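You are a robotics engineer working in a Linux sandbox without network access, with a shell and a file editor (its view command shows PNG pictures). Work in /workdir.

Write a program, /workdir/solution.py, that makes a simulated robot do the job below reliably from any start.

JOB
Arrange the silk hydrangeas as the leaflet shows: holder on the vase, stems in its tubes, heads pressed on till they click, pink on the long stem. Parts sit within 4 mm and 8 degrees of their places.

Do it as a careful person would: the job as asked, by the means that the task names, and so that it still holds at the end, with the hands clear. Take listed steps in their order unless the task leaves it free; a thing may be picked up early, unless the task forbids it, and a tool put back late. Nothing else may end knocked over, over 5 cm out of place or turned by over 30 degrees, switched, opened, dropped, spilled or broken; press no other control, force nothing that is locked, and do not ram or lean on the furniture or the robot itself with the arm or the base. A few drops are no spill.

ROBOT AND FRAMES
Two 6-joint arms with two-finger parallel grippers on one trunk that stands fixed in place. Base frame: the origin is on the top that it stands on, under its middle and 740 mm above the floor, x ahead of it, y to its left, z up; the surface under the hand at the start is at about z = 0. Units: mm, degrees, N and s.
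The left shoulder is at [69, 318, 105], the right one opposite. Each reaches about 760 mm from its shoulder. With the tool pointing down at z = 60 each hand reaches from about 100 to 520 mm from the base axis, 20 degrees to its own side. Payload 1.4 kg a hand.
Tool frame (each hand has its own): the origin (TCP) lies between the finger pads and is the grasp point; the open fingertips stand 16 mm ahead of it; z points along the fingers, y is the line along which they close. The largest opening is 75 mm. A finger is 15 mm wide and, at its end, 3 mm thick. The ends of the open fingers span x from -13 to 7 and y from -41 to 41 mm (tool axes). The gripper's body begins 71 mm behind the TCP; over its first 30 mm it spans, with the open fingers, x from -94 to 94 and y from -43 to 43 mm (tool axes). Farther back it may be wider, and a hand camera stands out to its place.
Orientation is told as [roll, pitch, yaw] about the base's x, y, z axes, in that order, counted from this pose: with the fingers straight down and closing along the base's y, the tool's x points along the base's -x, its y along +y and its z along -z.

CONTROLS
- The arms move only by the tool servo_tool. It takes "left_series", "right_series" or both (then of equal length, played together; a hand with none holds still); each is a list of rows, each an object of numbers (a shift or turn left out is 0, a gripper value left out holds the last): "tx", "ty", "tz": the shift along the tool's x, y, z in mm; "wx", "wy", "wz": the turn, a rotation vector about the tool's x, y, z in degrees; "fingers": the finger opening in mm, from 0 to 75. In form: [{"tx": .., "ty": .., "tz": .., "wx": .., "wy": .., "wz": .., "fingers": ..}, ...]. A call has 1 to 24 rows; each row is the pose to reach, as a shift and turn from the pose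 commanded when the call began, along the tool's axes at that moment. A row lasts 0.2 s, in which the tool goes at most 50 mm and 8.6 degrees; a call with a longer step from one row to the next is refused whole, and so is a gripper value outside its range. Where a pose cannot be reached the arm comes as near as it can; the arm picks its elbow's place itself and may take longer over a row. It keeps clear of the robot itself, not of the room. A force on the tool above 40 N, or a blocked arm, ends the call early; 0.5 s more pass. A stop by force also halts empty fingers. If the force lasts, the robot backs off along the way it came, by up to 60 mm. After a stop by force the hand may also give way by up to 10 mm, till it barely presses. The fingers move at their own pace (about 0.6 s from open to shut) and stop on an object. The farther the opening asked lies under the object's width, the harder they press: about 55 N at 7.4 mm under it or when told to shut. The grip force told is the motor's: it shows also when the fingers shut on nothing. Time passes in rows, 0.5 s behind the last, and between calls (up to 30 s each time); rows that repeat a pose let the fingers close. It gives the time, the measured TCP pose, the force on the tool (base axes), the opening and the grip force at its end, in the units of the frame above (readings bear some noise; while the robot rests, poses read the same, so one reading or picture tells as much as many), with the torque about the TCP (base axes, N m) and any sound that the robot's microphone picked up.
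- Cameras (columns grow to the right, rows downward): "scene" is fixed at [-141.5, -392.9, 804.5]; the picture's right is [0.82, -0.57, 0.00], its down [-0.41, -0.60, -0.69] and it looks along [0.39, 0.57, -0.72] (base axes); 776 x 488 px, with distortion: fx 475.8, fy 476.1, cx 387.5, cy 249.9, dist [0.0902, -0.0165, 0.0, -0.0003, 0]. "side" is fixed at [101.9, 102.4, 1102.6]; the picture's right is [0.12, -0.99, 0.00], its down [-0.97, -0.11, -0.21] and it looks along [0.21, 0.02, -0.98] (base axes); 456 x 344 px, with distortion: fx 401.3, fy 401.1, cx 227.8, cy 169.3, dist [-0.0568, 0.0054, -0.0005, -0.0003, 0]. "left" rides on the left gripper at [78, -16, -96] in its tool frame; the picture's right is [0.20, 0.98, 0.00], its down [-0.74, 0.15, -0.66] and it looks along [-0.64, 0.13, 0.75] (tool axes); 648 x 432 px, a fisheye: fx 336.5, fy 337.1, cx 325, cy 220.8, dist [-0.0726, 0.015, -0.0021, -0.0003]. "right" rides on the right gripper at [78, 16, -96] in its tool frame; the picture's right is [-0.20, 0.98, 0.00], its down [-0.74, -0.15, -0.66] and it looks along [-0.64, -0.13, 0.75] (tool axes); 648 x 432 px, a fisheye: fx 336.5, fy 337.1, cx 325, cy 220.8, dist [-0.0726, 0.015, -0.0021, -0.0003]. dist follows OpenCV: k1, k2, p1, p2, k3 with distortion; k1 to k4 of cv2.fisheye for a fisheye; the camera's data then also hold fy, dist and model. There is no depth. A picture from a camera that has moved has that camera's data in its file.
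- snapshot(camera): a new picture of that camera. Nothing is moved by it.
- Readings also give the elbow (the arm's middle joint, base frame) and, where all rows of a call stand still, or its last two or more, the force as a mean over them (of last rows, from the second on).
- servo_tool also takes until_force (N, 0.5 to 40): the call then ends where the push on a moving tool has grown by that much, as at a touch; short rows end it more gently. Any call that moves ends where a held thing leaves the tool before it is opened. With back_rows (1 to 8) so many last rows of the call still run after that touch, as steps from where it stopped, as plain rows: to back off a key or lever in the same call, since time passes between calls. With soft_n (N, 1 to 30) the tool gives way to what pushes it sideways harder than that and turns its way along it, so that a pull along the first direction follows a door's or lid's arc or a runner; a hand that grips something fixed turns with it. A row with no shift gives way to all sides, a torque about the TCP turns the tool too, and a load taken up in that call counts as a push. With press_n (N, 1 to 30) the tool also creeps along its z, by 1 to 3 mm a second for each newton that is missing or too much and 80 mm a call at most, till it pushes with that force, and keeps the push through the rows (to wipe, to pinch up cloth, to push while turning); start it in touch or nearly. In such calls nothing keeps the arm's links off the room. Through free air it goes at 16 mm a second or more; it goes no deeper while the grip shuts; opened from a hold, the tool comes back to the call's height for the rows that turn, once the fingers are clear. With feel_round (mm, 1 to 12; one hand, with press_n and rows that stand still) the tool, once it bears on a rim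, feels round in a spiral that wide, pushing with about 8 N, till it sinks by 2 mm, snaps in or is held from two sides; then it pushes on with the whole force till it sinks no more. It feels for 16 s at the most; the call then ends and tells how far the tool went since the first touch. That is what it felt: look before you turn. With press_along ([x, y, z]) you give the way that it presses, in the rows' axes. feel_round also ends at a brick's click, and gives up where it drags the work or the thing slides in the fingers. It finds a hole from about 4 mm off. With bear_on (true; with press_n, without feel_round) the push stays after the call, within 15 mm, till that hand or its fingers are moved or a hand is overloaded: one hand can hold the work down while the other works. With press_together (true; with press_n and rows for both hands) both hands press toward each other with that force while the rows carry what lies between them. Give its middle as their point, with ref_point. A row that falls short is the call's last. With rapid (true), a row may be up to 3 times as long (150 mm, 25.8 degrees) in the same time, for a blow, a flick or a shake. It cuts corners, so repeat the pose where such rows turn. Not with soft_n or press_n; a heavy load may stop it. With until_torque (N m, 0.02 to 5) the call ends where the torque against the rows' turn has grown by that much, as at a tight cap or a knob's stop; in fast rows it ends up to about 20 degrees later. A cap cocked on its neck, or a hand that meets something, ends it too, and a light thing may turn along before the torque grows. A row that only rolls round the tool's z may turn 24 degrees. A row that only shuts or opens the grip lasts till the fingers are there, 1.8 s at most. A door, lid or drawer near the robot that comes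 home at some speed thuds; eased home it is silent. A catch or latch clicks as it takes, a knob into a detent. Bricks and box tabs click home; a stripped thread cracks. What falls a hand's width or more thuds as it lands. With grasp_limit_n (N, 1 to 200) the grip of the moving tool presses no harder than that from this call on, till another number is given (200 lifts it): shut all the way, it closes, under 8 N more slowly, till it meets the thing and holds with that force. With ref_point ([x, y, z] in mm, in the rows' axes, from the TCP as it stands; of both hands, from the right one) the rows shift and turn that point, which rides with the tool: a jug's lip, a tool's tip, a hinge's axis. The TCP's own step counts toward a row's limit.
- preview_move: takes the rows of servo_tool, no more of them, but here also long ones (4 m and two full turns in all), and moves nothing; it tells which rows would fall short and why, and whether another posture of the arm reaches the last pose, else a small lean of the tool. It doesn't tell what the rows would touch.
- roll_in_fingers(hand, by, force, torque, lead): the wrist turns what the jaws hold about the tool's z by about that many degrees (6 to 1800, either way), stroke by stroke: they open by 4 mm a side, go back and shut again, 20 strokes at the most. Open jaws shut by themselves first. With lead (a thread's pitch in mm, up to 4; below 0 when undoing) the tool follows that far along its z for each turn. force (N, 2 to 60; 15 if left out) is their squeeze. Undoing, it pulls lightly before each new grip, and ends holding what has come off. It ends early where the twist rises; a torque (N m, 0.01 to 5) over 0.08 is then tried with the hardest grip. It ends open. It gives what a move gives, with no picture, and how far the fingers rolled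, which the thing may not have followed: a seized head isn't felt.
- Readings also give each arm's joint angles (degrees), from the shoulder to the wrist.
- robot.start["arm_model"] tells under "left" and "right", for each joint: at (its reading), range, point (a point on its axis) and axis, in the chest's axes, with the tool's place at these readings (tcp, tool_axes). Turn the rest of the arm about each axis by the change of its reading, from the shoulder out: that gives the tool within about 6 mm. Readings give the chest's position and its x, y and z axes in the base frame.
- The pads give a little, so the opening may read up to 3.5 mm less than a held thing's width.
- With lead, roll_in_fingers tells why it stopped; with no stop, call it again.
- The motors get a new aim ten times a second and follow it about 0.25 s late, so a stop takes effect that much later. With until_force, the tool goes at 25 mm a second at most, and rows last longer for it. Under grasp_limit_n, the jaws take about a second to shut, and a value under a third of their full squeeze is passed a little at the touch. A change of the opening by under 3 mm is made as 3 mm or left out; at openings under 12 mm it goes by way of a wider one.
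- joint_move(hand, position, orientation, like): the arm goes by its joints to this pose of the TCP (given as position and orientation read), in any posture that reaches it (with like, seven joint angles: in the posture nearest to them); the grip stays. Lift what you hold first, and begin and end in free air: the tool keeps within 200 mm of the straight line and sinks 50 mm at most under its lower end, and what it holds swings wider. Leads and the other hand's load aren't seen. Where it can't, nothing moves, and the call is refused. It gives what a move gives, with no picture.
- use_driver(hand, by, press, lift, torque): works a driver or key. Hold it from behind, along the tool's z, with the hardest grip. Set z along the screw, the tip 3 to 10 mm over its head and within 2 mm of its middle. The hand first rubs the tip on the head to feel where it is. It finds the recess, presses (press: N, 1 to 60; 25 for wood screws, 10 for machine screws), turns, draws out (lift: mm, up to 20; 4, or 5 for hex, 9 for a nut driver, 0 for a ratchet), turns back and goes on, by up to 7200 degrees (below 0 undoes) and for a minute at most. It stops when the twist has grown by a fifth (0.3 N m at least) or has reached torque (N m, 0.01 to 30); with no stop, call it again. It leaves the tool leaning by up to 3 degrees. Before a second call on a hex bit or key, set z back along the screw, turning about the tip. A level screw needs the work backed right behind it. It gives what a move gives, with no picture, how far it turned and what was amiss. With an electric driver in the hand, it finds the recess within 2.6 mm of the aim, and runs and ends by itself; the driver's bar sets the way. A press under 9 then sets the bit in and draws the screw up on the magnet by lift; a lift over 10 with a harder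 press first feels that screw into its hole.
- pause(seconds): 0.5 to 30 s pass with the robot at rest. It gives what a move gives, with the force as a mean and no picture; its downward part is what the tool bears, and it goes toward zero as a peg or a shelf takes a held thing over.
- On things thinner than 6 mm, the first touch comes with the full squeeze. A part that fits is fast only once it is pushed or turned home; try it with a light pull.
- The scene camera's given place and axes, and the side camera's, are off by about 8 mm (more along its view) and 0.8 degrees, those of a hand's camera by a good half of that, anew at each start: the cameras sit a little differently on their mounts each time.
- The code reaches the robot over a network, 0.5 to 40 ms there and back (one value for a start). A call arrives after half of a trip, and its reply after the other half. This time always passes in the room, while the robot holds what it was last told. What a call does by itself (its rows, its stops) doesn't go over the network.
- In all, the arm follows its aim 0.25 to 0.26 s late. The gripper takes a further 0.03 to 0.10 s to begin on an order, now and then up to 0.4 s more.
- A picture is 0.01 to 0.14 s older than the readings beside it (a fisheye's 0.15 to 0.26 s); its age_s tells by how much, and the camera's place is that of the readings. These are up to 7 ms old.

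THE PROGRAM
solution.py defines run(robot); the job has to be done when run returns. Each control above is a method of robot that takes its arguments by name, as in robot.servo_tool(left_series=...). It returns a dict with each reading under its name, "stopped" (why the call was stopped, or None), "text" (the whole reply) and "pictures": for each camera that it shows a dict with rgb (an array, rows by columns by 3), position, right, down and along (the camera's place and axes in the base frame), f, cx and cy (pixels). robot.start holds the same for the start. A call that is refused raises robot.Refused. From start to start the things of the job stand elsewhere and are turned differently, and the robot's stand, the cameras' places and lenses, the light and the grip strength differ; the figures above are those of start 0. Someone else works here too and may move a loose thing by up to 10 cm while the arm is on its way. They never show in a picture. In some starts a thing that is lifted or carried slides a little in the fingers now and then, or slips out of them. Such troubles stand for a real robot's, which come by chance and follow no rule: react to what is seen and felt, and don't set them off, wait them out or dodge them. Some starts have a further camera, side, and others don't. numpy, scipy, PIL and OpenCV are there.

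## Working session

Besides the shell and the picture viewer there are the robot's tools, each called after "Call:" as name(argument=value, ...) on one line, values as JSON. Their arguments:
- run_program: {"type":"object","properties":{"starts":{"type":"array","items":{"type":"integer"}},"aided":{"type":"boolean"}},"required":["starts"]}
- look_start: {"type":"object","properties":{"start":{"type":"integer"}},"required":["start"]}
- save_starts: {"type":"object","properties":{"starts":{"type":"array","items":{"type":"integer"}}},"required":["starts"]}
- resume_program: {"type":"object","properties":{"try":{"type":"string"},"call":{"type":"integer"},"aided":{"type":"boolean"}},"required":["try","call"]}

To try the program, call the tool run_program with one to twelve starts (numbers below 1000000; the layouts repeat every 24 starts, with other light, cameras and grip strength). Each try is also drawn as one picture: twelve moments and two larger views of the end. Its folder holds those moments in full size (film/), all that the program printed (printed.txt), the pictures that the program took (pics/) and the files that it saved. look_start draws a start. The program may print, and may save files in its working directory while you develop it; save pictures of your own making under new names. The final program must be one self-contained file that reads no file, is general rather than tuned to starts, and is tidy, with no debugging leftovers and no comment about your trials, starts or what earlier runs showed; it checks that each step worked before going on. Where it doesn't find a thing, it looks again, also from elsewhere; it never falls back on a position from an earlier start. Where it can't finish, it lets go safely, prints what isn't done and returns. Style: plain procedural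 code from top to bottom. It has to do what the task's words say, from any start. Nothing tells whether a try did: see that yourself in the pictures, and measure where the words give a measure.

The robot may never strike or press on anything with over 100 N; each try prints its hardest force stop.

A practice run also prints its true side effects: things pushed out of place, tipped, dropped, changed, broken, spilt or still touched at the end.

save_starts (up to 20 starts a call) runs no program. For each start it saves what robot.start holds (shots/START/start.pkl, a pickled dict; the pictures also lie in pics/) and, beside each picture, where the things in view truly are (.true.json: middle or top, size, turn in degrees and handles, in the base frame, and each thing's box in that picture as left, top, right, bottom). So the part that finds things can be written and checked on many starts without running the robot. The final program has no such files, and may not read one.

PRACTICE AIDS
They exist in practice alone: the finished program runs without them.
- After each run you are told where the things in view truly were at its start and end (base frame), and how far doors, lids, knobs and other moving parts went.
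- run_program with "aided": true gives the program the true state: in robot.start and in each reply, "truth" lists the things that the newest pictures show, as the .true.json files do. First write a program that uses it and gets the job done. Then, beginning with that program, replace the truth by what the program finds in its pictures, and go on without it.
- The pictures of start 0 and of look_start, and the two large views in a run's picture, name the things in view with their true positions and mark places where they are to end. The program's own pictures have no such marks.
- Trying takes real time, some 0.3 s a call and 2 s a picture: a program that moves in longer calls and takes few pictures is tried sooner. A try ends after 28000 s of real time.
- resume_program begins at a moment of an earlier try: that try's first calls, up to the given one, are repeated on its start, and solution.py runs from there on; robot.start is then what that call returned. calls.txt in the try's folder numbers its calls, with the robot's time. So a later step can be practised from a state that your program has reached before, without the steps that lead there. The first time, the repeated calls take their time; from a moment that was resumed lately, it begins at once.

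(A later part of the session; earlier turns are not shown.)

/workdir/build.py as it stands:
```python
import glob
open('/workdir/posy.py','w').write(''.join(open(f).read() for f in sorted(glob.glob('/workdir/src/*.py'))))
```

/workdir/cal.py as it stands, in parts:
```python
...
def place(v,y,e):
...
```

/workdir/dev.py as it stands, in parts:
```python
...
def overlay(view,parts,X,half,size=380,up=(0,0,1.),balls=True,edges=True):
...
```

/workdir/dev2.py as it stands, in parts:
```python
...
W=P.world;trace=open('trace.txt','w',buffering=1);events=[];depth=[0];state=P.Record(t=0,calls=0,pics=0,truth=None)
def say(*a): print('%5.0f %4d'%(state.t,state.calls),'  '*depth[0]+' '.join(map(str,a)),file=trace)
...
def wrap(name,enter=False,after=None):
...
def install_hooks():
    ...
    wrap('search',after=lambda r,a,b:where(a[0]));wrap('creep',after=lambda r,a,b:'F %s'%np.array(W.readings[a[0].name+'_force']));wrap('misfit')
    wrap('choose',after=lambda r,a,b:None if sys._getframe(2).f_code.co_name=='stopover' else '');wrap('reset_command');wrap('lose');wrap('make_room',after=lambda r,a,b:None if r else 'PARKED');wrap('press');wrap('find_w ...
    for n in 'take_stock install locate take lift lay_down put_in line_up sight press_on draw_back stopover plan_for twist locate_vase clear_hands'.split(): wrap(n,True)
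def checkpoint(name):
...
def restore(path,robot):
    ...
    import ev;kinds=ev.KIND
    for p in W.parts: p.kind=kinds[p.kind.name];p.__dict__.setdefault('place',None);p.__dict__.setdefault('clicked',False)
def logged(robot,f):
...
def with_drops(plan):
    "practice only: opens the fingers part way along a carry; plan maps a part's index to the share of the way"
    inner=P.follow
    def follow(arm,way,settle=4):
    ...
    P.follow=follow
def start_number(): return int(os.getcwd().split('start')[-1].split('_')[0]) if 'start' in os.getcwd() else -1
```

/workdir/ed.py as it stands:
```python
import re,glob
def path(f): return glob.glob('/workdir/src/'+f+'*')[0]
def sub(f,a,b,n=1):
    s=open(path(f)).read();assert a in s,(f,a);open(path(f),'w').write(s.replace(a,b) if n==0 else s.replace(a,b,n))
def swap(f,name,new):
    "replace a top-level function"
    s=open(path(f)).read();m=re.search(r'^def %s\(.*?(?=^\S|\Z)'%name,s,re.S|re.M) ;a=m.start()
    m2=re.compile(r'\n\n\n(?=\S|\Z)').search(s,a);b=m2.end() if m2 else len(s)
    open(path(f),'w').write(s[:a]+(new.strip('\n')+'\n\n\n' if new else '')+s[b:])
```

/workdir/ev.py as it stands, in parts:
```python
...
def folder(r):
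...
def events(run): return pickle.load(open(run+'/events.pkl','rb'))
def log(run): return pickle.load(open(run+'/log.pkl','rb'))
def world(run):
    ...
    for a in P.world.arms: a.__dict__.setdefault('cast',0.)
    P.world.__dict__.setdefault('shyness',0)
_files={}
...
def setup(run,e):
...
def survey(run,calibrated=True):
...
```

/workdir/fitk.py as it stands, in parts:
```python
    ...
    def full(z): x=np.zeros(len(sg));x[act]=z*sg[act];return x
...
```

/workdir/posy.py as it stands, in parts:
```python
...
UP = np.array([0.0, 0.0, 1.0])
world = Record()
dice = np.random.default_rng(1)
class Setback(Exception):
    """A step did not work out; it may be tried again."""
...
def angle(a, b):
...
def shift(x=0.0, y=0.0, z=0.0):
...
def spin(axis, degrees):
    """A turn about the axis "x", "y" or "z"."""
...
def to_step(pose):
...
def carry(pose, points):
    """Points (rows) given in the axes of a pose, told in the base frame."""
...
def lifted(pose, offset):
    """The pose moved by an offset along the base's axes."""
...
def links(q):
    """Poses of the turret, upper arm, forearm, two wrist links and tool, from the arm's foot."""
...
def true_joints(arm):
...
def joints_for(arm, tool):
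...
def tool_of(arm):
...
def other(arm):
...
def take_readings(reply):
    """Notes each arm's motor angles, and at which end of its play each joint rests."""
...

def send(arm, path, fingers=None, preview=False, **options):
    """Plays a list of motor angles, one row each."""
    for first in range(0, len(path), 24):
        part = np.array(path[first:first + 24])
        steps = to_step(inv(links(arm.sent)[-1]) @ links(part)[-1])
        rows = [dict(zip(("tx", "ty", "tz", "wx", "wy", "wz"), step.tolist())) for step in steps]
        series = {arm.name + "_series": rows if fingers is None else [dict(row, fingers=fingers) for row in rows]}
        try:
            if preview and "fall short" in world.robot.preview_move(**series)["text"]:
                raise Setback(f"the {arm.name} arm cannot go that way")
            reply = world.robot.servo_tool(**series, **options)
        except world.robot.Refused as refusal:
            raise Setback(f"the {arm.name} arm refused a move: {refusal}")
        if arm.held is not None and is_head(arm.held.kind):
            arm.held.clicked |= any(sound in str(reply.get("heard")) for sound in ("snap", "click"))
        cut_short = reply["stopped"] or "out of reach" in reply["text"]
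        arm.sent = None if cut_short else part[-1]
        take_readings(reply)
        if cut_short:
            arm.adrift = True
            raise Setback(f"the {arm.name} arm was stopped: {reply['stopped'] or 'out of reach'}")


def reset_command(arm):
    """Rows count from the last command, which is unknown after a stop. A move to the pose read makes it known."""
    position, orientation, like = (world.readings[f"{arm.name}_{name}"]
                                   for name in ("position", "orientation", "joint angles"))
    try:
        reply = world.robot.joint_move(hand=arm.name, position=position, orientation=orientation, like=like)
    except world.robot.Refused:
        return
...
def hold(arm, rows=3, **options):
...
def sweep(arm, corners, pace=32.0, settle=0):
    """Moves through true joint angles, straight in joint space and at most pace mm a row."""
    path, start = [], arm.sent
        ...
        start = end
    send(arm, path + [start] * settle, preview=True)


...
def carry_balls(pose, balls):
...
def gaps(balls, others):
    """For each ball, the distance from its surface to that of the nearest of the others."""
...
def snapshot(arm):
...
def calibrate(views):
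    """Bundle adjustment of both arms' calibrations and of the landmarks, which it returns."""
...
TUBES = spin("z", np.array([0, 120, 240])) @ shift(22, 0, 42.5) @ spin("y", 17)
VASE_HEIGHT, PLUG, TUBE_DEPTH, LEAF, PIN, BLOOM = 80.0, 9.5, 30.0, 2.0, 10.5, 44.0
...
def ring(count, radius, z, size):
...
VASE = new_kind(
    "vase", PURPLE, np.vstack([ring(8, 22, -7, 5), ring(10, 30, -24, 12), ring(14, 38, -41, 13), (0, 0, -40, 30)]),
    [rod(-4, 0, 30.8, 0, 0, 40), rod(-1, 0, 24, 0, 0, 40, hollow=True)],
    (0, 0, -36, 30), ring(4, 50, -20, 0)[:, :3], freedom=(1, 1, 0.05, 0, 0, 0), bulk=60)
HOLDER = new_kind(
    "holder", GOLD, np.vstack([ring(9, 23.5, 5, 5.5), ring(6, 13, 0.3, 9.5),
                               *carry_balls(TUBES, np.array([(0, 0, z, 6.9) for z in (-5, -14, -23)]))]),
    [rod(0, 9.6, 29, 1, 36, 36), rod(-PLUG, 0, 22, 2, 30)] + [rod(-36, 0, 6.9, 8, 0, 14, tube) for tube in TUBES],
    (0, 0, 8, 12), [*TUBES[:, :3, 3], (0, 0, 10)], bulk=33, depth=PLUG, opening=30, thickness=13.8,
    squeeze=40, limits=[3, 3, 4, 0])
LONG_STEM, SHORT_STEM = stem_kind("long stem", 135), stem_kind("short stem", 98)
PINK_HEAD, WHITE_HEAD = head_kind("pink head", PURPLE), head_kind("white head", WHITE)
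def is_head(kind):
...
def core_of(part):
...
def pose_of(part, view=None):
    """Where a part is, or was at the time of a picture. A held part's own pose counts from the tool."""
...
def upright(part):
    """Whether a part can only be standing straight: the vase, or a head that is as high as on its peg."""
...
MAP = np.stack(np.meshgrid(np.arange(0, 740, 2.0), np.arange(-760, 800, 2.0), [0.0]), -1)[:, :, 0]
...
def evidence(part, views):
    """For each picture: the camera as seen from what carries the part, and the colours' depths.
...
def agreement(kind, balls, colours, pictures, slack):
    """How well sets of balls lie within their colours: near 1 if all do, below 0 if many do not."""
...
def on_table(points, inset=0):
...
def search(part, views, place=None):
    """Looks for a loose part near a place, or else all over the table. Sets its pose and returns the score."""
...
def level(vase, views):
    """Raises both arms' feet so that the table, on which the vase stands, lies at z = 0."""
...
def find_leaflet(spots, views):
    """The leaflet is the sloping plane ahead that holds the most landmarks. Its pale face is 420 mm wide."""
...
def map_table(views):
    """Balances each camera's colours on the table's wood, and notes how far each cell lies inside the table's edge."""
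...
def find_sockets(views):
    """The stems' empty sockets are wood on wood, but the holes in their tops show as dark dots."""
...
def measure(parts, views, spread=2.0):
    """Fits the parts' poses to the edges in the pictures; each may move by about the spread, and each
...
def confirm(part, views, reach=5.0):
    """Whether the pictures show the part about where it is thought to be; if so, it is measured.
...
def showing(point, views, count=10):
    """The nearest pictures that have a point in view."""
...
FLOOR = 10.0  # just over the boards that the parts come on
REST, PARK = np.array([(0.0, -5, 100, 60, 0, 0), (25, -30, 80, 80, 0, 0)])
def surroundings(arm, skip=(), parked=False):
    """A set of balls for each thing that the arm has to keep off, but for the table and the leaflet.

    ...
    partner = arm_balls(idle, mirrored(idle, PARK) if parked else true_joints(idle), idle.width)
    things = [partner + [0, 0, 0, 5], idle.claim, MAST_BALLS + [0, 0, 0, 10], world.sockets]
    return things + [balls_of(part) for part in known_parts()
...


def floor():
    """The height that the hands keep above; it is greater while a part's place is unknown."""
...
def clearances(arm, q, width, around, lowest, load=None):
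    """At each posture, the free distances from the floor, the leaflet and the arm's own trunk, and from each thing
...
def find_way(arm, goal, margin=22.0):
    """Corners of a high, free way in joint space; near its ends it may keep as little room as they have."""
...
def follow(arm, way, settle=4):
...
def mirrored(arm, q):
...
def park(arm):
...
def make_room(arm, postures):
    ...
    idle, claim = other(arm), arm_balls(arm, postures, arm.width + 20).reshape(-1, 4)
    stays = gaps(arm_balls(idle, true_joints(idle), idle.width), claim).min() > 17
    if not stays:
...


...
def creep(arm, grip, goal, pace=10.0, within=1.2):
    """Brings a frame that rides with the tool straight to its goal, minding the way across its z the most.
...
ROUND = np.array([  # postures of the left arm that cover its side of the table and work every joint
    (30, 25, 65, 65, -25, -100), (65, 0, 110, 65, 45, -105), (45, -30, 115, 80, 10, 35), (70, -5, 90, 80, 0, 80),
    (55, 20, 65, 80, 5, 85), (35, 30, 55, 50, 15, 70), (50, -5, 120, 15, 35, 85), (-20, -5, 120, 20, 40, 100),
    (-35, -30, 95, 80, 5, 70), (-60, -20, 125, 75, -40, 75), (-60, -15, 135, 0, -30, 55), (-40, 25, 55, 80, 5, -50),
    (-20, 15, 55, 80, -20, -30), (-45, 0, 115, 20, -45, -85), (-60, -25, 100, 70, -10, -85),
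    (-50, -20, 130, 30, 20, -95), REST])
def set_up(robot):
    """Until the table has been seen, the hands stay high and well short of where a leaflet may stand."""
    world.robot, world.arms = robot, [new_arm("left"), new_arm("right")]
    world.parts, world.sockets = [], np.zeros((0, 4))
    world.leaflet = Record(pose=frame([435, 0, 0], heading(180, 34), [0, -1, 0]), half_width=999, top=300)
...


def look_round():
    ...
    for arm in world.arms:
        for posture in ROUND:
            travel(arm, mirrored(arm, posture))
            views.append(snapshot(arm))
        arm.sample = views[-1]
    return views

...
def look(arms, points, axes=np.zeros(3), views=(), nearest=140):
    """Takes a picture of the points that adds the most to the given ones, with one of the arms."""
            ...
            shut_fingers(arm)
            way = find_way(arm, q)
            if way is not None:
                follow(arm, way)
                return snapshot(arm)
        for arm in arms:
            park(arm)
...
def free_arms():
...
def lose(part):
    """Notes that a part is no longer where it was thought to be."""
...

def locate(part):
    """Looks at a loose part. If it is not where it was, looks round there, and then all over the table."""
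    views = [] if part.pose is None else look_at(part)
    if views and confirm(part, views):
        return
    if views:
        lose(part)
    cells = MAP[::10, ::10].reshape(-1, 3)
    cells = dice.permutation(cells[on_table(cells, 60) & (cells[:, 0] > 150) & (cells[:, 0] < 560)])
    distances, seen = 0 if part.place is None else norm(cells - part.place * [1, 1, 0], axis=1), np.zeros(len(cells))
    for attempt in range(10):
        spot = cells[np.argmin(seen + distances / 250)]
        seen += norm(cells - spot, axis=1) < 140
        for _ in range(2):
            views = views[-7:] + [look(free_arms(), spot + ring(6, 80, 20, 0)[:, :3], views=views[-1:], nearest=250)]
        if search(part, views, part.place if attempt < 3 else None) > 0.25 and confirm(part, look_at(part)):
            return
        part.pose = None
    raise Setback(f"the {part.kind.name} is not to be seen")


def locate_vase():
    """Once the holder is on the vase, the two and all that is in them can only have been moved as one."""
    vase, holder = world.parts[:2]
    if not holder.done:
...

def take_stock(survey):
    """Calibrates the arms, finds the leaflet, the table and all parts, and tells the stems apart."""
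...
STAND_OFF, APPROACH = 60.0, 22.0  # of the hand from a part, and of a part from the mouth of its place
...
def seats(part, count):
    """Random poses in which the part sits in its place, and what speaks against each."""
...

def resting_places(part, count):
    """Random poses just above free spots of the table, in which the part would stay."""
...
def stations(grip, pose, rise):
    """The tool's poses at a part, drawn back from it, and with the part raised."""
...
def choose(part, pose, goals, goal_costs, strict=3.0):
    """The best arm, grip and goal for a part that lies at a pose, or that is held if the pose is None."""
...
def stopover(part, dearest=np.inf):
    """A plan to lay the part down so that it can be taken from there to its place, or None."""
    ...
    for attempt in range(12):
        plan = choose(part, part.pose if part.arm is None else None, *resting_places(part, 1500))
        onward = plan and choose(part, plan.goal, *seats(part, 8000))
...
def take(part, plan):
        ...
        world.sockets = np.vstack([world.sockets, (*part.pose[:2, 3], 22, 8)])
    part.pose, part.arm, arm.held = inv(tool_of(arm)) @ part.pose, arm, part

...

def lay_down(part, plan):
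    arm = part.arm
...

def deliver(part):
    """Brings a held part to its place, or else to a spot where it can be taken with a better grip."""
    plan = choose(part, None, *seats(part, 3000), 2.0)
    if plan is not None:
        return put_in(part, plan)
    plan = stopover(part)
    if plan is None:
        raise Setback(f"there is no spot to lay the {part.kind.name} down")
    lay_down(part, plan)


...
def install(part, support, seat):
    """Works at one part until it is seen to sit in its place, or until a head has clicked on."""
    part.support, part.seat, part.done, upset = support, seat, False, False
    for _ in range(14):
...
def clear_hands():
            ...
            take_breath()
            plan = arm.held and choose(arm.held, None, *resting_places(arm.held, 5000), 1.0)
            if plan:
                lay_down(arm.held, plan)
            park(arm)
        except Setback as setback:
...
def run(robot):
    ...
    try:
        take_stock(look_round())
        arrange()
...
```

View /workdir/tmp/a.png

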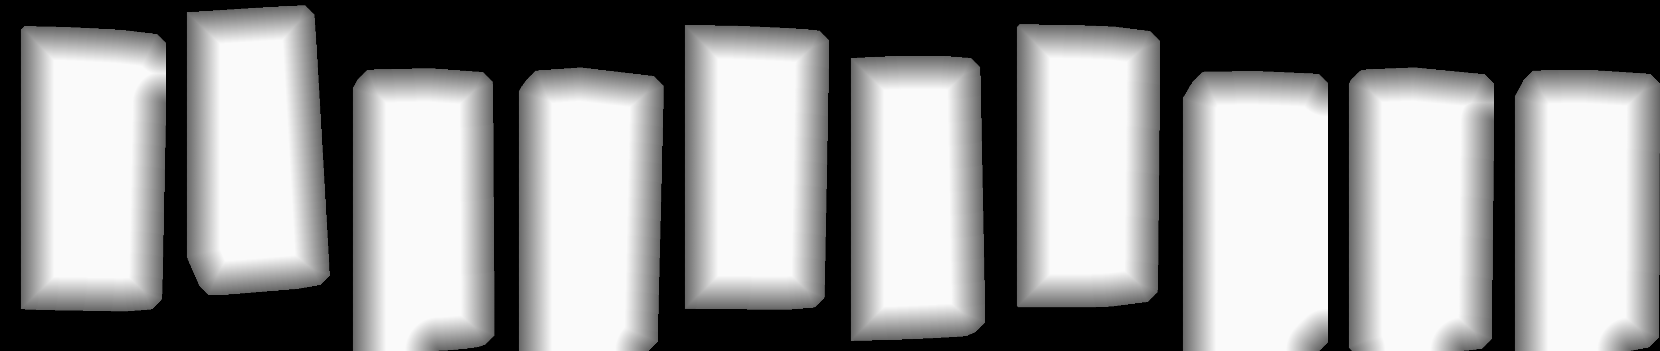

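```bash
cd /workdir; cat > /tmp/e2.py <<'E'
from ed import *
swap('20','send','''
def send(arm, path, fingers=None, preview=False, **options):
    """Plays a list of motor angles, one row each. Returns False where a preview finds that rows would fall short."""
    for first in range(0, len(path), 24):
        part = np.array(path[first:first + 24])
        steps = to_step(inv(links(arm.sent)[-1]) @ links(part)[-1])
        rows = [dict(zip(("tx", "ty", "tz", "wx", "wy", "wz"), step.tolist())) for step in steps]
        series = {arm.name + "_series": rows if fingers is None else [dict(row, fingers=fingers) for row in rows]}
        try:
            if preview and "fall short" in world.robot.preview_move(**series)["text"]:
                return False
            reply = world.robot.servo_tool(**series, **options)
        except world.robot.Refused as refusal:
            raise Setback(f"the {arm.name} arm refused a move: {refusal}")
        if arm.held is not None and is_head(arm.held.kind):
            arm.held.clicked |= any(sound in str(reply.get("heard")) for sound in ("snap", "click"))
        cut_short = reply["stopped"] or "out of reach" in reply["text"]
        arm.sent = None if cut_short else part[-1]
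        take_readings(reply)
        if cut_short:
            arm.adrift = True
            keep_apart()
            raise Setback(f"the {arm.name} arm was stopped: {reply['stopped'] or 'out of reach'}")
    return True


def keep_apart():
    """The robot has its own idea of how near its arms may come, so the gap grows whenever it balks."""
    world.gap = min(world.gap + 10, 4 * GAP)
''')
sub('20','    send(arm, path + [start] * settle, preview=True)','    return send(arm, path + [start] * settle, preview=True)')
sub('20','"""Moves through true joint angles, straight in joint space and at most pace mm a row."""','"""Moves through true joint angles, straight in joint space and at most pace mm a row. Returns whether it could."""')
sub('20','PLAY = ','GAP = 10.0  # kept between the arms, besides what is kept from all things\nPLAY = ')
sub('50','things = [partner + [0, 0, 0, 5],','things = [partner + [0, 0, 0, world.gap],')
swap('50','follow','')
swap('50','travel','''
def go(arm, goal, settle=4):
    """Moves to true joint angles if there is a way. Returns whether there was."""
    for _ in range(3):
        way = None if np.isnan(goal).any() else find_way(arm, goal)
        if way is None:
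            break
        if sweep(arm, way, 32.0 if arm.held is None else 24.0, settle):
            return True
        keep_apart()
    return False


def travel(arm, goal, settle=4):
    if not go(arm, goal, settle):
        raise Setback(f"the {arm.name} arm has no free way")
''')
sub('50','claim).min() > 17','claim).min() > 10 + world.gap')
sub('60','world.parts, world.sockets = [], np.zeros((0, 4))','world.parts, world.sockets, world.gap = [], np.zeros((0, 4)), GAP')
sub('65','''            way = find_way(arm, q)
            if way is not None:
                follow(arm, way)
                return snapshot(arm)
''','''            if go(arm, q):
                return snapshot(arm)
''')
swap('65','look_at','''
def look_at(part):
    """New pictures of a part from two sides, or from three of a head that may be turned any way."""
    kind, pose, views = part.kind, pose_of(part), []
    points = carry(pose, kind.sights)
    for _ in range(3 if is_head(kind) and not upright(part) else 2):
        views.append(look(free_arms(), points, pose[:3, 2] * (0.3 if kind is VASE else 1), views, 160))
    return views
''')
swap('65','locate','''
def locate(part):
    """Looks at a loose part. If it is not where it was, looks round there, and then all over the table."""
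    views = [] if part.pose is None else look_at(part)
    if views and confirm(part, views):
        return
    if views:
        lose(part)
    cells = MAP[::10, ::10].reshape(-1, 3)
    cells = dice.permutation(cells[on_table(cells, 60) & (cells[:, 0] < 560)])
    distances, seen = 0 if part.place is None else norm(cells - part.place * [1, 1, 0], axis=1), np.zeros(len(cells))
    for attempt in range(10):
        spot = cells[np.argmin(seen + distances / 250)]
        seen += norm(cells - spot, axis=1) < 140
        try:
            for _ in range(2):
                views.append(look(free_arms(), spot + ring(6, 80, 20, 0)[:, :3], views=views[-1:], nearest=250))
            if search(part, views[-8:], part.place if attempt < 3 else None) > 0.25 and confirm(part, look_at(part)):
                return
        except Setback as setback:
            print(f"Looking elsewhere: {setback}.")
        part.pose, views = None, views[-8:]
    raise Setback(f"the {part.kind.name} is not to be seen")
''')
swap('65','take_stock','''
def find_parts(survey):
    """Calibrates the arms, and finds the leaflet, the table and what the pictures show of the parts."""
    find_leaflet(calibrate(survey), survey)
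    map_table(survey)
    find_sockets(survey)
    for kind in (VASE, HOLDER, PINK_HEAD, WHITE_HEAD, WHITE_HEAD, SHORT_STEM, SHORT_STEM, SHORT_STEM):
        part = Record(kind=kind, pose=None, place=None, arm=None, tried=[], offers=0, clicked=False, done=False)
        world.parts.append(part)
        if search(part, survey) < (0.4 if kind is WHITE_HEAD else 0.28):
            part.pose = None
        elif kind is VASE:
            measure([part], showing(part.pose[:3, 3], survey), 3)
            level(part, survey)
    survey.clear()


def length_of(stem):
    """How well a stem's pictures agree with its being the long one."""
    locate(stem)
    top = carry_balls(stem.pose, np.array([(0, 0, z, 3) for z in range(106, 130, 5)]))
    views = [look(free_arms(), top[:, :3], stem.pose[:3, 2], stem.views)] + stem.views
    return agreement(LONG_STEM, top, LONG_STEM.colours[:5], evidence(stem, views), 1.5)
''')
swap('70','resting_places','''
def resting_places(part, count, slack=0.0):
    """Random poses just above free spots of the table, from which the part has to tip by about slack to rest."""
    spots = np.c_[dice.uniform(170, 480, 3000), dice.uniform(-550, 550, 3000), np.full(3000, 30), np.zeros(3000)]
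    spots = spots[on_table(spots[:, :3], 70) & (gaps(spots, np.vstack(surroundings(world.arms[0], [part])[2:])) > 65)]
    spots = dice.choice(spots[:, :3], count)
    turns, tilts = spin("z", dice.uniform(0, 360, (3, count))), slack * abs(dice.normal(size=count))
    resting = spin("y", 64) @ turns[2] if is_head(part.kind) else spin("y", part.kind.lean)
    poses = turns[0] @ spin("x", tilts) @ turns[1] @ resting
    balls = carry_balls(poses, part.kind.balls)
    spots[:, 2] = FLOOR + tilts / 4 - (balls[..., 2] - balls[..., 3]).min(1)
    spots[:, :2] -= carry(poses, part.kind.core[None, :3])[:, 0, :2]
    return lifted(poses, spots), norm(spots - core_of(part), axis=1) / 300 + tilts / 8
''')
sub('70','*resting_places(part, 1500))','*resting_places(part, 1500, attempt))')
swap('80','lay_down','''
def lay_down(part, plan=None):
    """Lets go of a part just above the table; without a plan, in whichever pose comes nearest to resting."""
    arm = part.arm
    plan = plan or choose(part, None, *resting_places(part, 20000, 50), 1.0)
    if plan is None:
        raise Setback(f"there is no spot to lay the {part.kind.name} down")
    park(other(arm))
    travel(arm, joints_for(arm, stations(part.pose, plan.goal, part.kind.depth + APPROACH)[2]))
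    creep(arm, part.pose, plan.goal)
    draw_back(arm, part.kind.opening)
    part.tried = []
''')
sub('80','part.pose, part.arm, arm.held = inv(tool_of(arm)) @ part.pose, arm, part','part.pose, part.arm, arm.held, part.offers = inv(tool_of(arm)) @ part.pose, arm, part, 0')
swap('90','deliver','''
def deliver(part):
    """Brings a held part to its place. If this grip will not do, it is laid down to be taken with a better one."""
    part.offers += 1
    plan = choose(part, None, *seats(part, 3000), 2.0) if part.offers <= 4 else None
    if plan is None:
        lay_down(part, stopover(part))
    else:
        put_in(part, plan)
''')
sub('90','part.support, part.seat, part.done, upset = support, seat, False, False','part.support, part.seat, part.done, world.gap, upset = support, seat, False, GAP, False')
swap('90','arrange','''
def insist(step, *arguments):
    """Has up to three goes at a step."""
    for _ in range(2):
        try:
            return step(*arguments)
        except Setback as setback:
            print(f"Trying again: {setback}.")
            take_breath()
    return step(*arguments)


def take_stock():
    """Finds all parts and tells the stems apart."""
    find_parts(insist(look_round))
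    for part in world.parts:
        if part.pose is None:
            insist(locate, part)
    stems = world.parts[5:]
    stems[np.argmax([insist(length_of, stem) for stem in stems])].kind = LONG_STEM


def arrange():
    vase, holder, *heads = world.parts[:5]
    stems = sorted(world.parts[5:], key=lambda stem: -stem.kind.length)
    insist(locate_vase)
    install(holder, vase, np.eye(4))
    tubes = TUBES[np.argsort(-(holder.pose @ TUBES)[:, 0, 3])]
    for stem, tube in list(zip(stems, tubes)) * 2:  # a later stem may have brushed an earlier one
        install(stem, holder, tube @ shift(z=-TUBE_DEPTH))
    for head, stem in zip(heads, stems):
        install(head, stem, shift(z=stem.kind.length - PIN))
        install(stem, holder, stem.seat)
    for stem in stems[:2]:
        install(stem, holder, stem.seat)
''')
sub('90','''            plan = arm.held and choose(arm.held, None, *resting_places(arm.held, 5000), 1.0)
            if plan:
                lay_down(arm.held, plan)
''','''            if arm.held is not None:
                lay_down(arm.held)
''')
sub('90','take_stock(look_round())','take_stock()')
E
PYTHONPATH=/workdir python /tmp/e2.py; python build.py; sed -i "s/P.world.__dict__.setdefault('shyness',0)/P.world.__dict__.setdefault('gap',10.)/" ev.py
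cat > t47.py <<'E'
"redo logged confirms of heads"
import sys,ev,numpy as np,cv2,tools,dev,posy as P
from posy import *
np.set_printoptions(precision=1,suppress=True,linewidth=200)
ims=[]
for spec in sys.argv[1:]:
    r,calls=spec.split('@');run=ev.folder(r);ev.world(run)
    for c in calls.split(','):
        e=[e for e in ev.events(run) if e['call']==int(c) and 'head' in e['kinds'][e['parts'][0]] and e['name']=='confirm'][0]
        (part,),V=ev.setup(run,e);b=part.pose;ok=confirm(part,V,12);print(r,c,ok,'%.2f'%part.fit,part.pose[:3,3],'tilt %.0f'%angle(part.pose[:3,2],UP),'turned %.0f'%angle(part.pose[:3,2],b[:3,2]))
        for v in V[:2]: ims.append(dev.overlay(v,[part],core_of(part),70,200))
tools.mosaic(ims,8,'tmp/a.png')
E
python t47.py 26:36@1484,1530,1582,1629,1688,1726,1752,1806,1834,1856,1402 26:43@1023,1176,1225,1256,1297,1406,1598 26:18@970 25:3@2381
```

```text
26:36 1484 True 0.82 [ 630.6 -389.3    4.1] tilt 64 turned 62
26:36 1530 False 0.00 [ 604.3 -377.9  -15.8] tilt 9 turned 0
26:36 1582 False 0.00 [ 603.  -377.2  -11.9] tilt 6 turned 0
26:36 1629 True 0.72 [ 626.4 -397.3    4.4] tilt 65 turned 48
26:36 1688 True 0.59 [ 427.3 -346.9   24.2] tilt 83 turned 45
26:36 1726 False 0.34 [ 36.4 -14.7 -11.2] tilt 73 turned 0
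26:36 1752 False 0.41 [ 36.1  -3.5 -22.4] tilt 58 turned 0
26:36 1806 False 0.38 [ 37.   -4.6 -21. ] tilt 59 turned 0
26:36 1834 False 0.37 [38.5 23.6 -8.5] tilt 81 turned 0
26:36 1856 False 0.34 [38.5 23.6 -8.5] tilt 81 turned 0
26:36 1402 True 0.76 [ 407.4 -212.5   19.3] tilt 0 turned 0
26:43 1023 False 0.00 [ 110.6 -730.7   54.4] tilt 40 turned 0
26:43 1176 False 0.00 [ 249.6 -761.2   36.8] tilt 119 turned 0
26:43 1225 False 0.00 [ 273.4 -754.3   21. ] tilt 120 turned 0
26:43 1256 False 0.00 [ 247.7 -764.    17.8] tilt 92 turned 0
26:43 1297 False 0.00 [ 246.7 -766.6   27.3] tilt 109 turned 0
26:43 1406 True 0.64 [ 428.5 -398.5   18.9] tilt 0 turned 0
26:43 1598 True 0.70 [27.3 -1.5 35.3] tilt 145 turned 0
26:18 970 True 0.53 [ 331.8 -292.3   19.2] tilt 0 turned 0
25:3 2381 True 0.49 [291.9 157.4 176.3] tilt 21 turned 1
```

View /workdir/tmp/a.png

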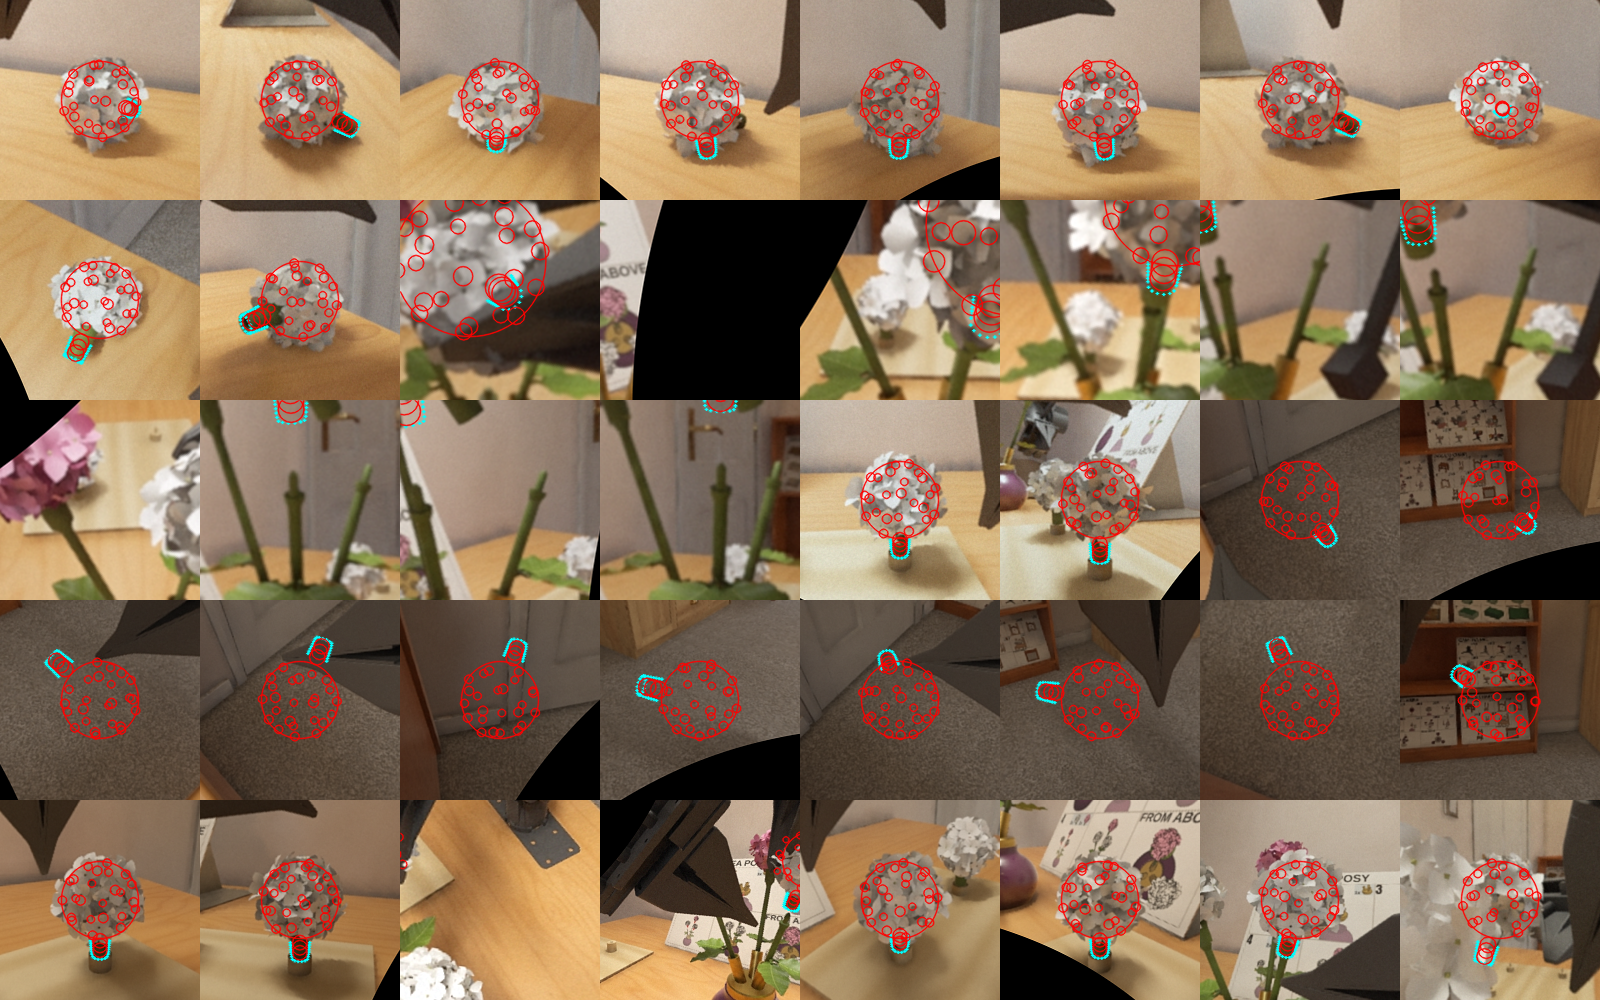

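```bash
cd /workdir; cat > /tmp/e3.py <<'E'
from ed import *
swap('65','look_at','''
def look_at(part):
    """New pictures of a part from two sides, across its axis; from three of a head that may be turned any way."""
    kind, pose, views = part.kind, pose_of(part), []
    points, tumbled = carry(pose, kind.sights), is_head(kind) and not upright(part)
    for _ in range(2 + tumbled):
        views.append(look(free_arms(), points, pose[:3, 2] * (0.3 if kind is VASE or tumbled else 1), views, 160))
    return views
''')
sub('60','''        for posture in ROUND:
            travel(arm, mirrored(arm, posture))
            views.append(snapshot(arm))
        arm.sample = views[-1]
''','''        views += [snapshot(arm) for posture in ROUND if go(arm, mirrored(arm, posture))]
        arm.sample = views[-1]
''')
E
PYTHONPATH=/workdir python /tmp/e3.py; python build.py
python - <<'E'
s=open('/workdir/dev2.py').read()
a=s.index("    inner=P.follow");b=s.index("def start_number")
s=s[:a]+'''    inner=P.sweep
    def sweep(arm,way,pace=32.,settle=0):
        k=None if arm.held is None else [p is arm.held for p in W.parts].index(True)
        if k not in plan: return inner(arm,way,pace,settle)
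        q=P.true_joints(arm);share=plan.pop(k);inner(arm,[q+share*(way[0]-q)],pace,0);say('DROP',k,P.core_of(arm.held))
        sent=arm.sent;P.hold(arm,2,fingers=75);P.hold(arm,1,fingers=0);return inner(arm,way,pace,settle)
    P.sweep=sweep
'''+s[b:]
s=s.replace("wrap('reset_command');","wrap('reset_command');wrap('keep_apart',after=lambda r,a,b:str(W.gap));").replace("'take_stock install","'take_stock length_of install").replace("p.__dict__.setdefault('clicked',False)","p.__dict__.setdefault('offers',0)\n    W.__dict__.setdefault('gap',10.)\n    for a in W.arms: a.__dict__.setdefault('cast',0.)")
open('/workdir/dev2.py','w').write(s)
E
cat > /tmp/c.py <<'E'
import sys;sys.path.insert(0,'/workdir')
import ev,numpy as np,posy as P
from posy import *
L=ev.log(ev.folder('26:43'));set_up(Record(start=next(e[2] for e in L if 'left_position' in e[2])))
for arm in world.arms: arm.q=REST.copy();arm.width=0
for arm in world.arms:
    print(clearances(arm,mirrored(arm,ROUND),0,surroundings(arm),floor()).min(1).round())
    for p in ROUND:
        w=find_way(arm,mirrored(arm,p));print(None if w is None else len(w),end=' ');arm.q=mirrored(arm,p)
    print()
E
python /tmp/c.py; grep -n "\b30\b\|34" src/40_cal.py | head; cat src/40_cal.py | sed -n 1,103p
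```

```text
[ 47.  38.  37.  97.  80.  46.  38.  44. 155.  39.  41.  95. 139.  42.  38.  42.  52.]
1 1 2 1 1 1 1 1 1 1 1 1 1 1 1 1 1 
[ 47.  38.  37.  97.  80.  46.  38.  44. 155.  39.  41.  95. 139.  42.  38.  42.  52.]
1 1 2 1 1 1 1 1 1 1 1 1 1 1 1 1 1 
71:    slots = np.array([np.r_[30 * (view.arm.side < 0) + np.arange(30), 60 + 6 * k + np.arange(6)]
76:        cameras = np.array([camera_pose(view.arm, t[:, :30].reshape(-1, 5, 6),
77:                                        view.states[view.arm.name].q + t[:, 30:], view.states[view.arm.name].pull)
# ---------------------------------------------------------------- calibration

def keypoints(view):
    sift = cv2.SIFT_create(nfeatures=1500, contrastThreshold=0.012)
    mask = cv2.erode(view.clear.astype(np.uint8), np.ones((15, 15)))
    keys, words = sift.detectAndCompute(cv2.cvtColor(view.rgb, cv2.COLOR_RGB2GRAY), mask)
    if len(keys) < 2:
        return np.tile(UP, (2, 1)), np.zeros((2, 128), np.float32)
    pixels = np.array([key.pt for key in keys]) - 0.25
    return rays(view, pixels), np.sqrt(words / words.sum(1, keepdims=True))


def matches(view_a, view_b, keys_a, keys_b):
    """Index pairs of keypoints that look alike and fit one relative pose of the two cameras."""
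    alike = keys_a[1] @ keys_b[1].T
    i, j = np.arange(len(alike)), alike.argmax(1)
    best, good = alike[i, j], alike.argmax(0)[j] == i
    alike[i, j] = 0
    a, b = keys_a[0], keys_b[0][j]
    across = np.cross(a @ view_a.camera[:3, :3].T, b @ view_b.camera[:3, :3].T)
    good &= (1 - best < 0.64 * (1 - alike.max(1))) & (angle(a, b) > 1)
    good &= abs(across @ unit(view_b.camera[:3, 3] - view_a.camera[:3, 3])) < 0.15
    if good.sum() < 12:
        return []
    a, b = a[good], b[good]
    _, fits = cv2.findEssentialMat(a[:, :2] / a[:, 2:], b[:, :2] / b[:, 2:], np.eye(3),
                                   cv2.USAC_MAGSAC, 0.999, 1.2 / view_a.focal[0])
    if fits is None or fits.sum() < 10:
        return []
    return np.c_[i, j][good][fits.ravel() > 0]


def landmarks(views):
    """Spots seen in three pictures or more: their rough places, and each sighting's view, spot and ray."""
    keys = [keypoints(view) for view in views]
    first = np.cumsum([0] + [len(k[0]) for k in keys])
    pairs = np.array([pair + first[[a, b]] for a in range(len(views)) for b in range(a)
                      for pair in matches(views[a], views[b], keys[a], keys[b])]).reshape(-1, 2)
    graph = sparse.coo_matrix((np.ones(len(pairs)), pairs.T), shape=(first[-1], first[-1]))
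    label = sparse.csgraph.connected_components(graph, directed=False)[1]
    owner, ray = np.repeat(np.arange(len(views)), np.diff(first)), np.vstack([k[0] for k in keys])
    cameras = np.array([view.camera for view in views])
    spots, sightings = [], []
    for group in np.flatnonzero(np.bincount(label) >= 3):
        members = np.flatnonzero(label == group)
        members = members[np.bincount(owner[members])[owner[members]] == 1]
        if len(members) < 3:
            continue
        eyes = cameras[owner[members], :3, 3]
        ways = np.einsum("nij,nj->ni", cameras[owner[members], :3, :3], ray[members])
        across = np.eye(3) - ways[:, :, None] * ways[:, None]
        spot = np.linalg.solve(across.sum(0) + 1e-9 * np.eye(3), np.einsum("nij,nj->i", across, eyes))
        depth = dot(spot - eyes, ways)
        if depth.min() > 60 and depth.max() < 1500:
            sightings += [(member, len(spots)) for member in members]
            spots.append(spot)
    if len(spots) < 100:
        raise Setback("the pictures show too little to calibrate the arms")
    members, which = np.array(sightings).T
    return np.array(spots), owner[members], which, ray[members]


def calibrate(views):
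    """Bundle adjustment of both arms' calibrations and of the landmarks, which it returns."""
    spots, owner, which, ray = landmarks(views)
    sideways = unit(np.cross(ray, [0, 1, 0]))
    sideways = np.stack([sideways, np.cross(ray, sideways)], 1) * views[0].focal[0]
    usual = np.r_[USUAL.ravel(), USUAL.ravel(), np.zeros(6 * len(views))]
    spread = np.r_[SPREAD.ravel(), SPREAD.ravel(), np.full(6 * len(views), 0.07)]
    x = usual.copy()
    slots = np.array([np.r_[30 * (view.arm.side < 0) + np.arange(30), 60 + 6 * k + np.arange(6)]
                      for k, view in enumerate(views)])
    columns = np.repeat(np.c_[slots[owner], len(x) + 3 * which[:, None] + np.arange(3)], 2, 0)
    for tolerance in np.r_[np.geomspace(40, 0.7, 14), [0.7] * 4]:
        tried = x[slots][:, None] + 1e-3 * np.eye(37, 36, -1)
        cameras = np.array([camera_pose(view.arm, t[:, :30].reshape(-1, 5, 6),
                                        view.states[view.arm.name].q + t[:, 30:], view.states[view.arm.name].pull)
                            for view, t in zip(views, tried)])
        slopes = to_step(inv(cameras[:, :1]) @ cameras[:, 1:]) / 1e-3
        turns = cameras[owner, 0, :3, :3]
        seen = np.einsum("nji,nj->ni", turns, spots[which] - cameras[owner, 0, :3, 3])
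        way = unit(seen)
        miss = np.einsum("nij,nj->ni", sideways, way)
        weight = (dot(way, ray) > 0.5) / (1 + dot(miss, miss) / (2 * tolerance) ** 2) / (0.6 * tolerance)
        by_seen = (sideways - miss[:, :, None] * way[:, None]) * (weight / norm(seen, axis=1))[:, None, None]
        by_camera = np.concatenate([-by_seen, np.radians(np.cross(by_seen, seen[:, None]))], 2)
        block = np.concatenate([by_camera @ slopes[owner].swapaxes(1, 2), by_seen @ turns.swapaxes(1, 2)], 2)
        jacobian = sparse.csr_matrix((block.ravel(), columns.ravel(), 39 * np.arange(len(columns) + 1)),
                                     shape=(len(columns), len(x) + spots.size))
        stiffness = np.r_[spread ** -2.0, np.full(spots.size, 1e-5)]
        gradient = jacobian.T @ (miss * weight[:, None]).ravel()
        gradient[:len(x)] += (x - usual) / spread ** 2
        step = spsolve((jacobian.T @ jacobian + sparse.diags(stiffness)).tocsc(), -gradient,
                       permc_spec="MMD_AT_PLUS_A")
        x += step[:len(x)]
        spots += np.clip(step[len(x):].reshape(-1, 3), -200, 200)
    for arm, calibration in zip(world.arms, x[:60].reshape(2, 5, 6)):
        arm.calibration = calibration
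    for view in views:
        develop(view)
    return spots[np.bincount(which, norm(miss, axis=1) < 1.2) >= 3]
```

```bash
cd /workdir; cat > /tmp/e4.py <<'E'
from ed import *
sub('65','''def find_parts(survey):
    """Calibrates the arms, and finds the leaflet, the table and what the pictures show of the parts."""
''','''def find_parts():
    """Looks round, calibrates the arms, and finds the leaflet, the table and what the pictures show of the parts."""
    survey = look_round()
''')
sub('65','    survey.clear()\n','')
sub('90','find_parts(insist(look_round))','insist(find_parts)')
E
PYTHONPATH=/workdir python /tmp/e4.py; python build.py
sed -i "s/sent=arm.sent;P.hold(arm,2,fingers=75);P.hold(arm,1,fingers=0);return inner(arm,way,pace,settle)/P.hold(arm,2,fingers=75);P.hold(arm,1,fingers=0);raise P.Setback('dropped on purpose')/" dev2.py
cat > solution.py <<'E'
import sys,os;sys.path.insert(0,'/workdir')
import dev2,posy
def run(robot):
    n=int(os.getcwd().split('start')[-1].split('_')[0])
    if n==36: dev2.with_drops({2:.15,3:.3,4:.1})
    if n==38: dev2.with_drops({1:.5,6:.1,7:.7,2:.6})
    dev2.logged(robot,posy.run)
E
python -m pyflakes posy.py 2>/dev/null; python -c "import posy"; awk 'length>120' posy.py
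```

```text
    balls = np.vstack([np.linspace((0, 0, 3, 3), (0, 0, neck - 2, 3), int(neck / 7)), (0, 0, length - 2.1, 2.1), leaves])
    rods = [rod(2, neck - 6, 3, int(length / 5)), rod(neck - 1.5, neck, 4.7, 1, 0, 10), rod(neck + 1, length - 2, 2.1, 3)]
        arm.cast += np.percentile(np.hstack([hues(view)[1][view.clear] for view in views if view.arm is arm]), 90) - 0.59
```

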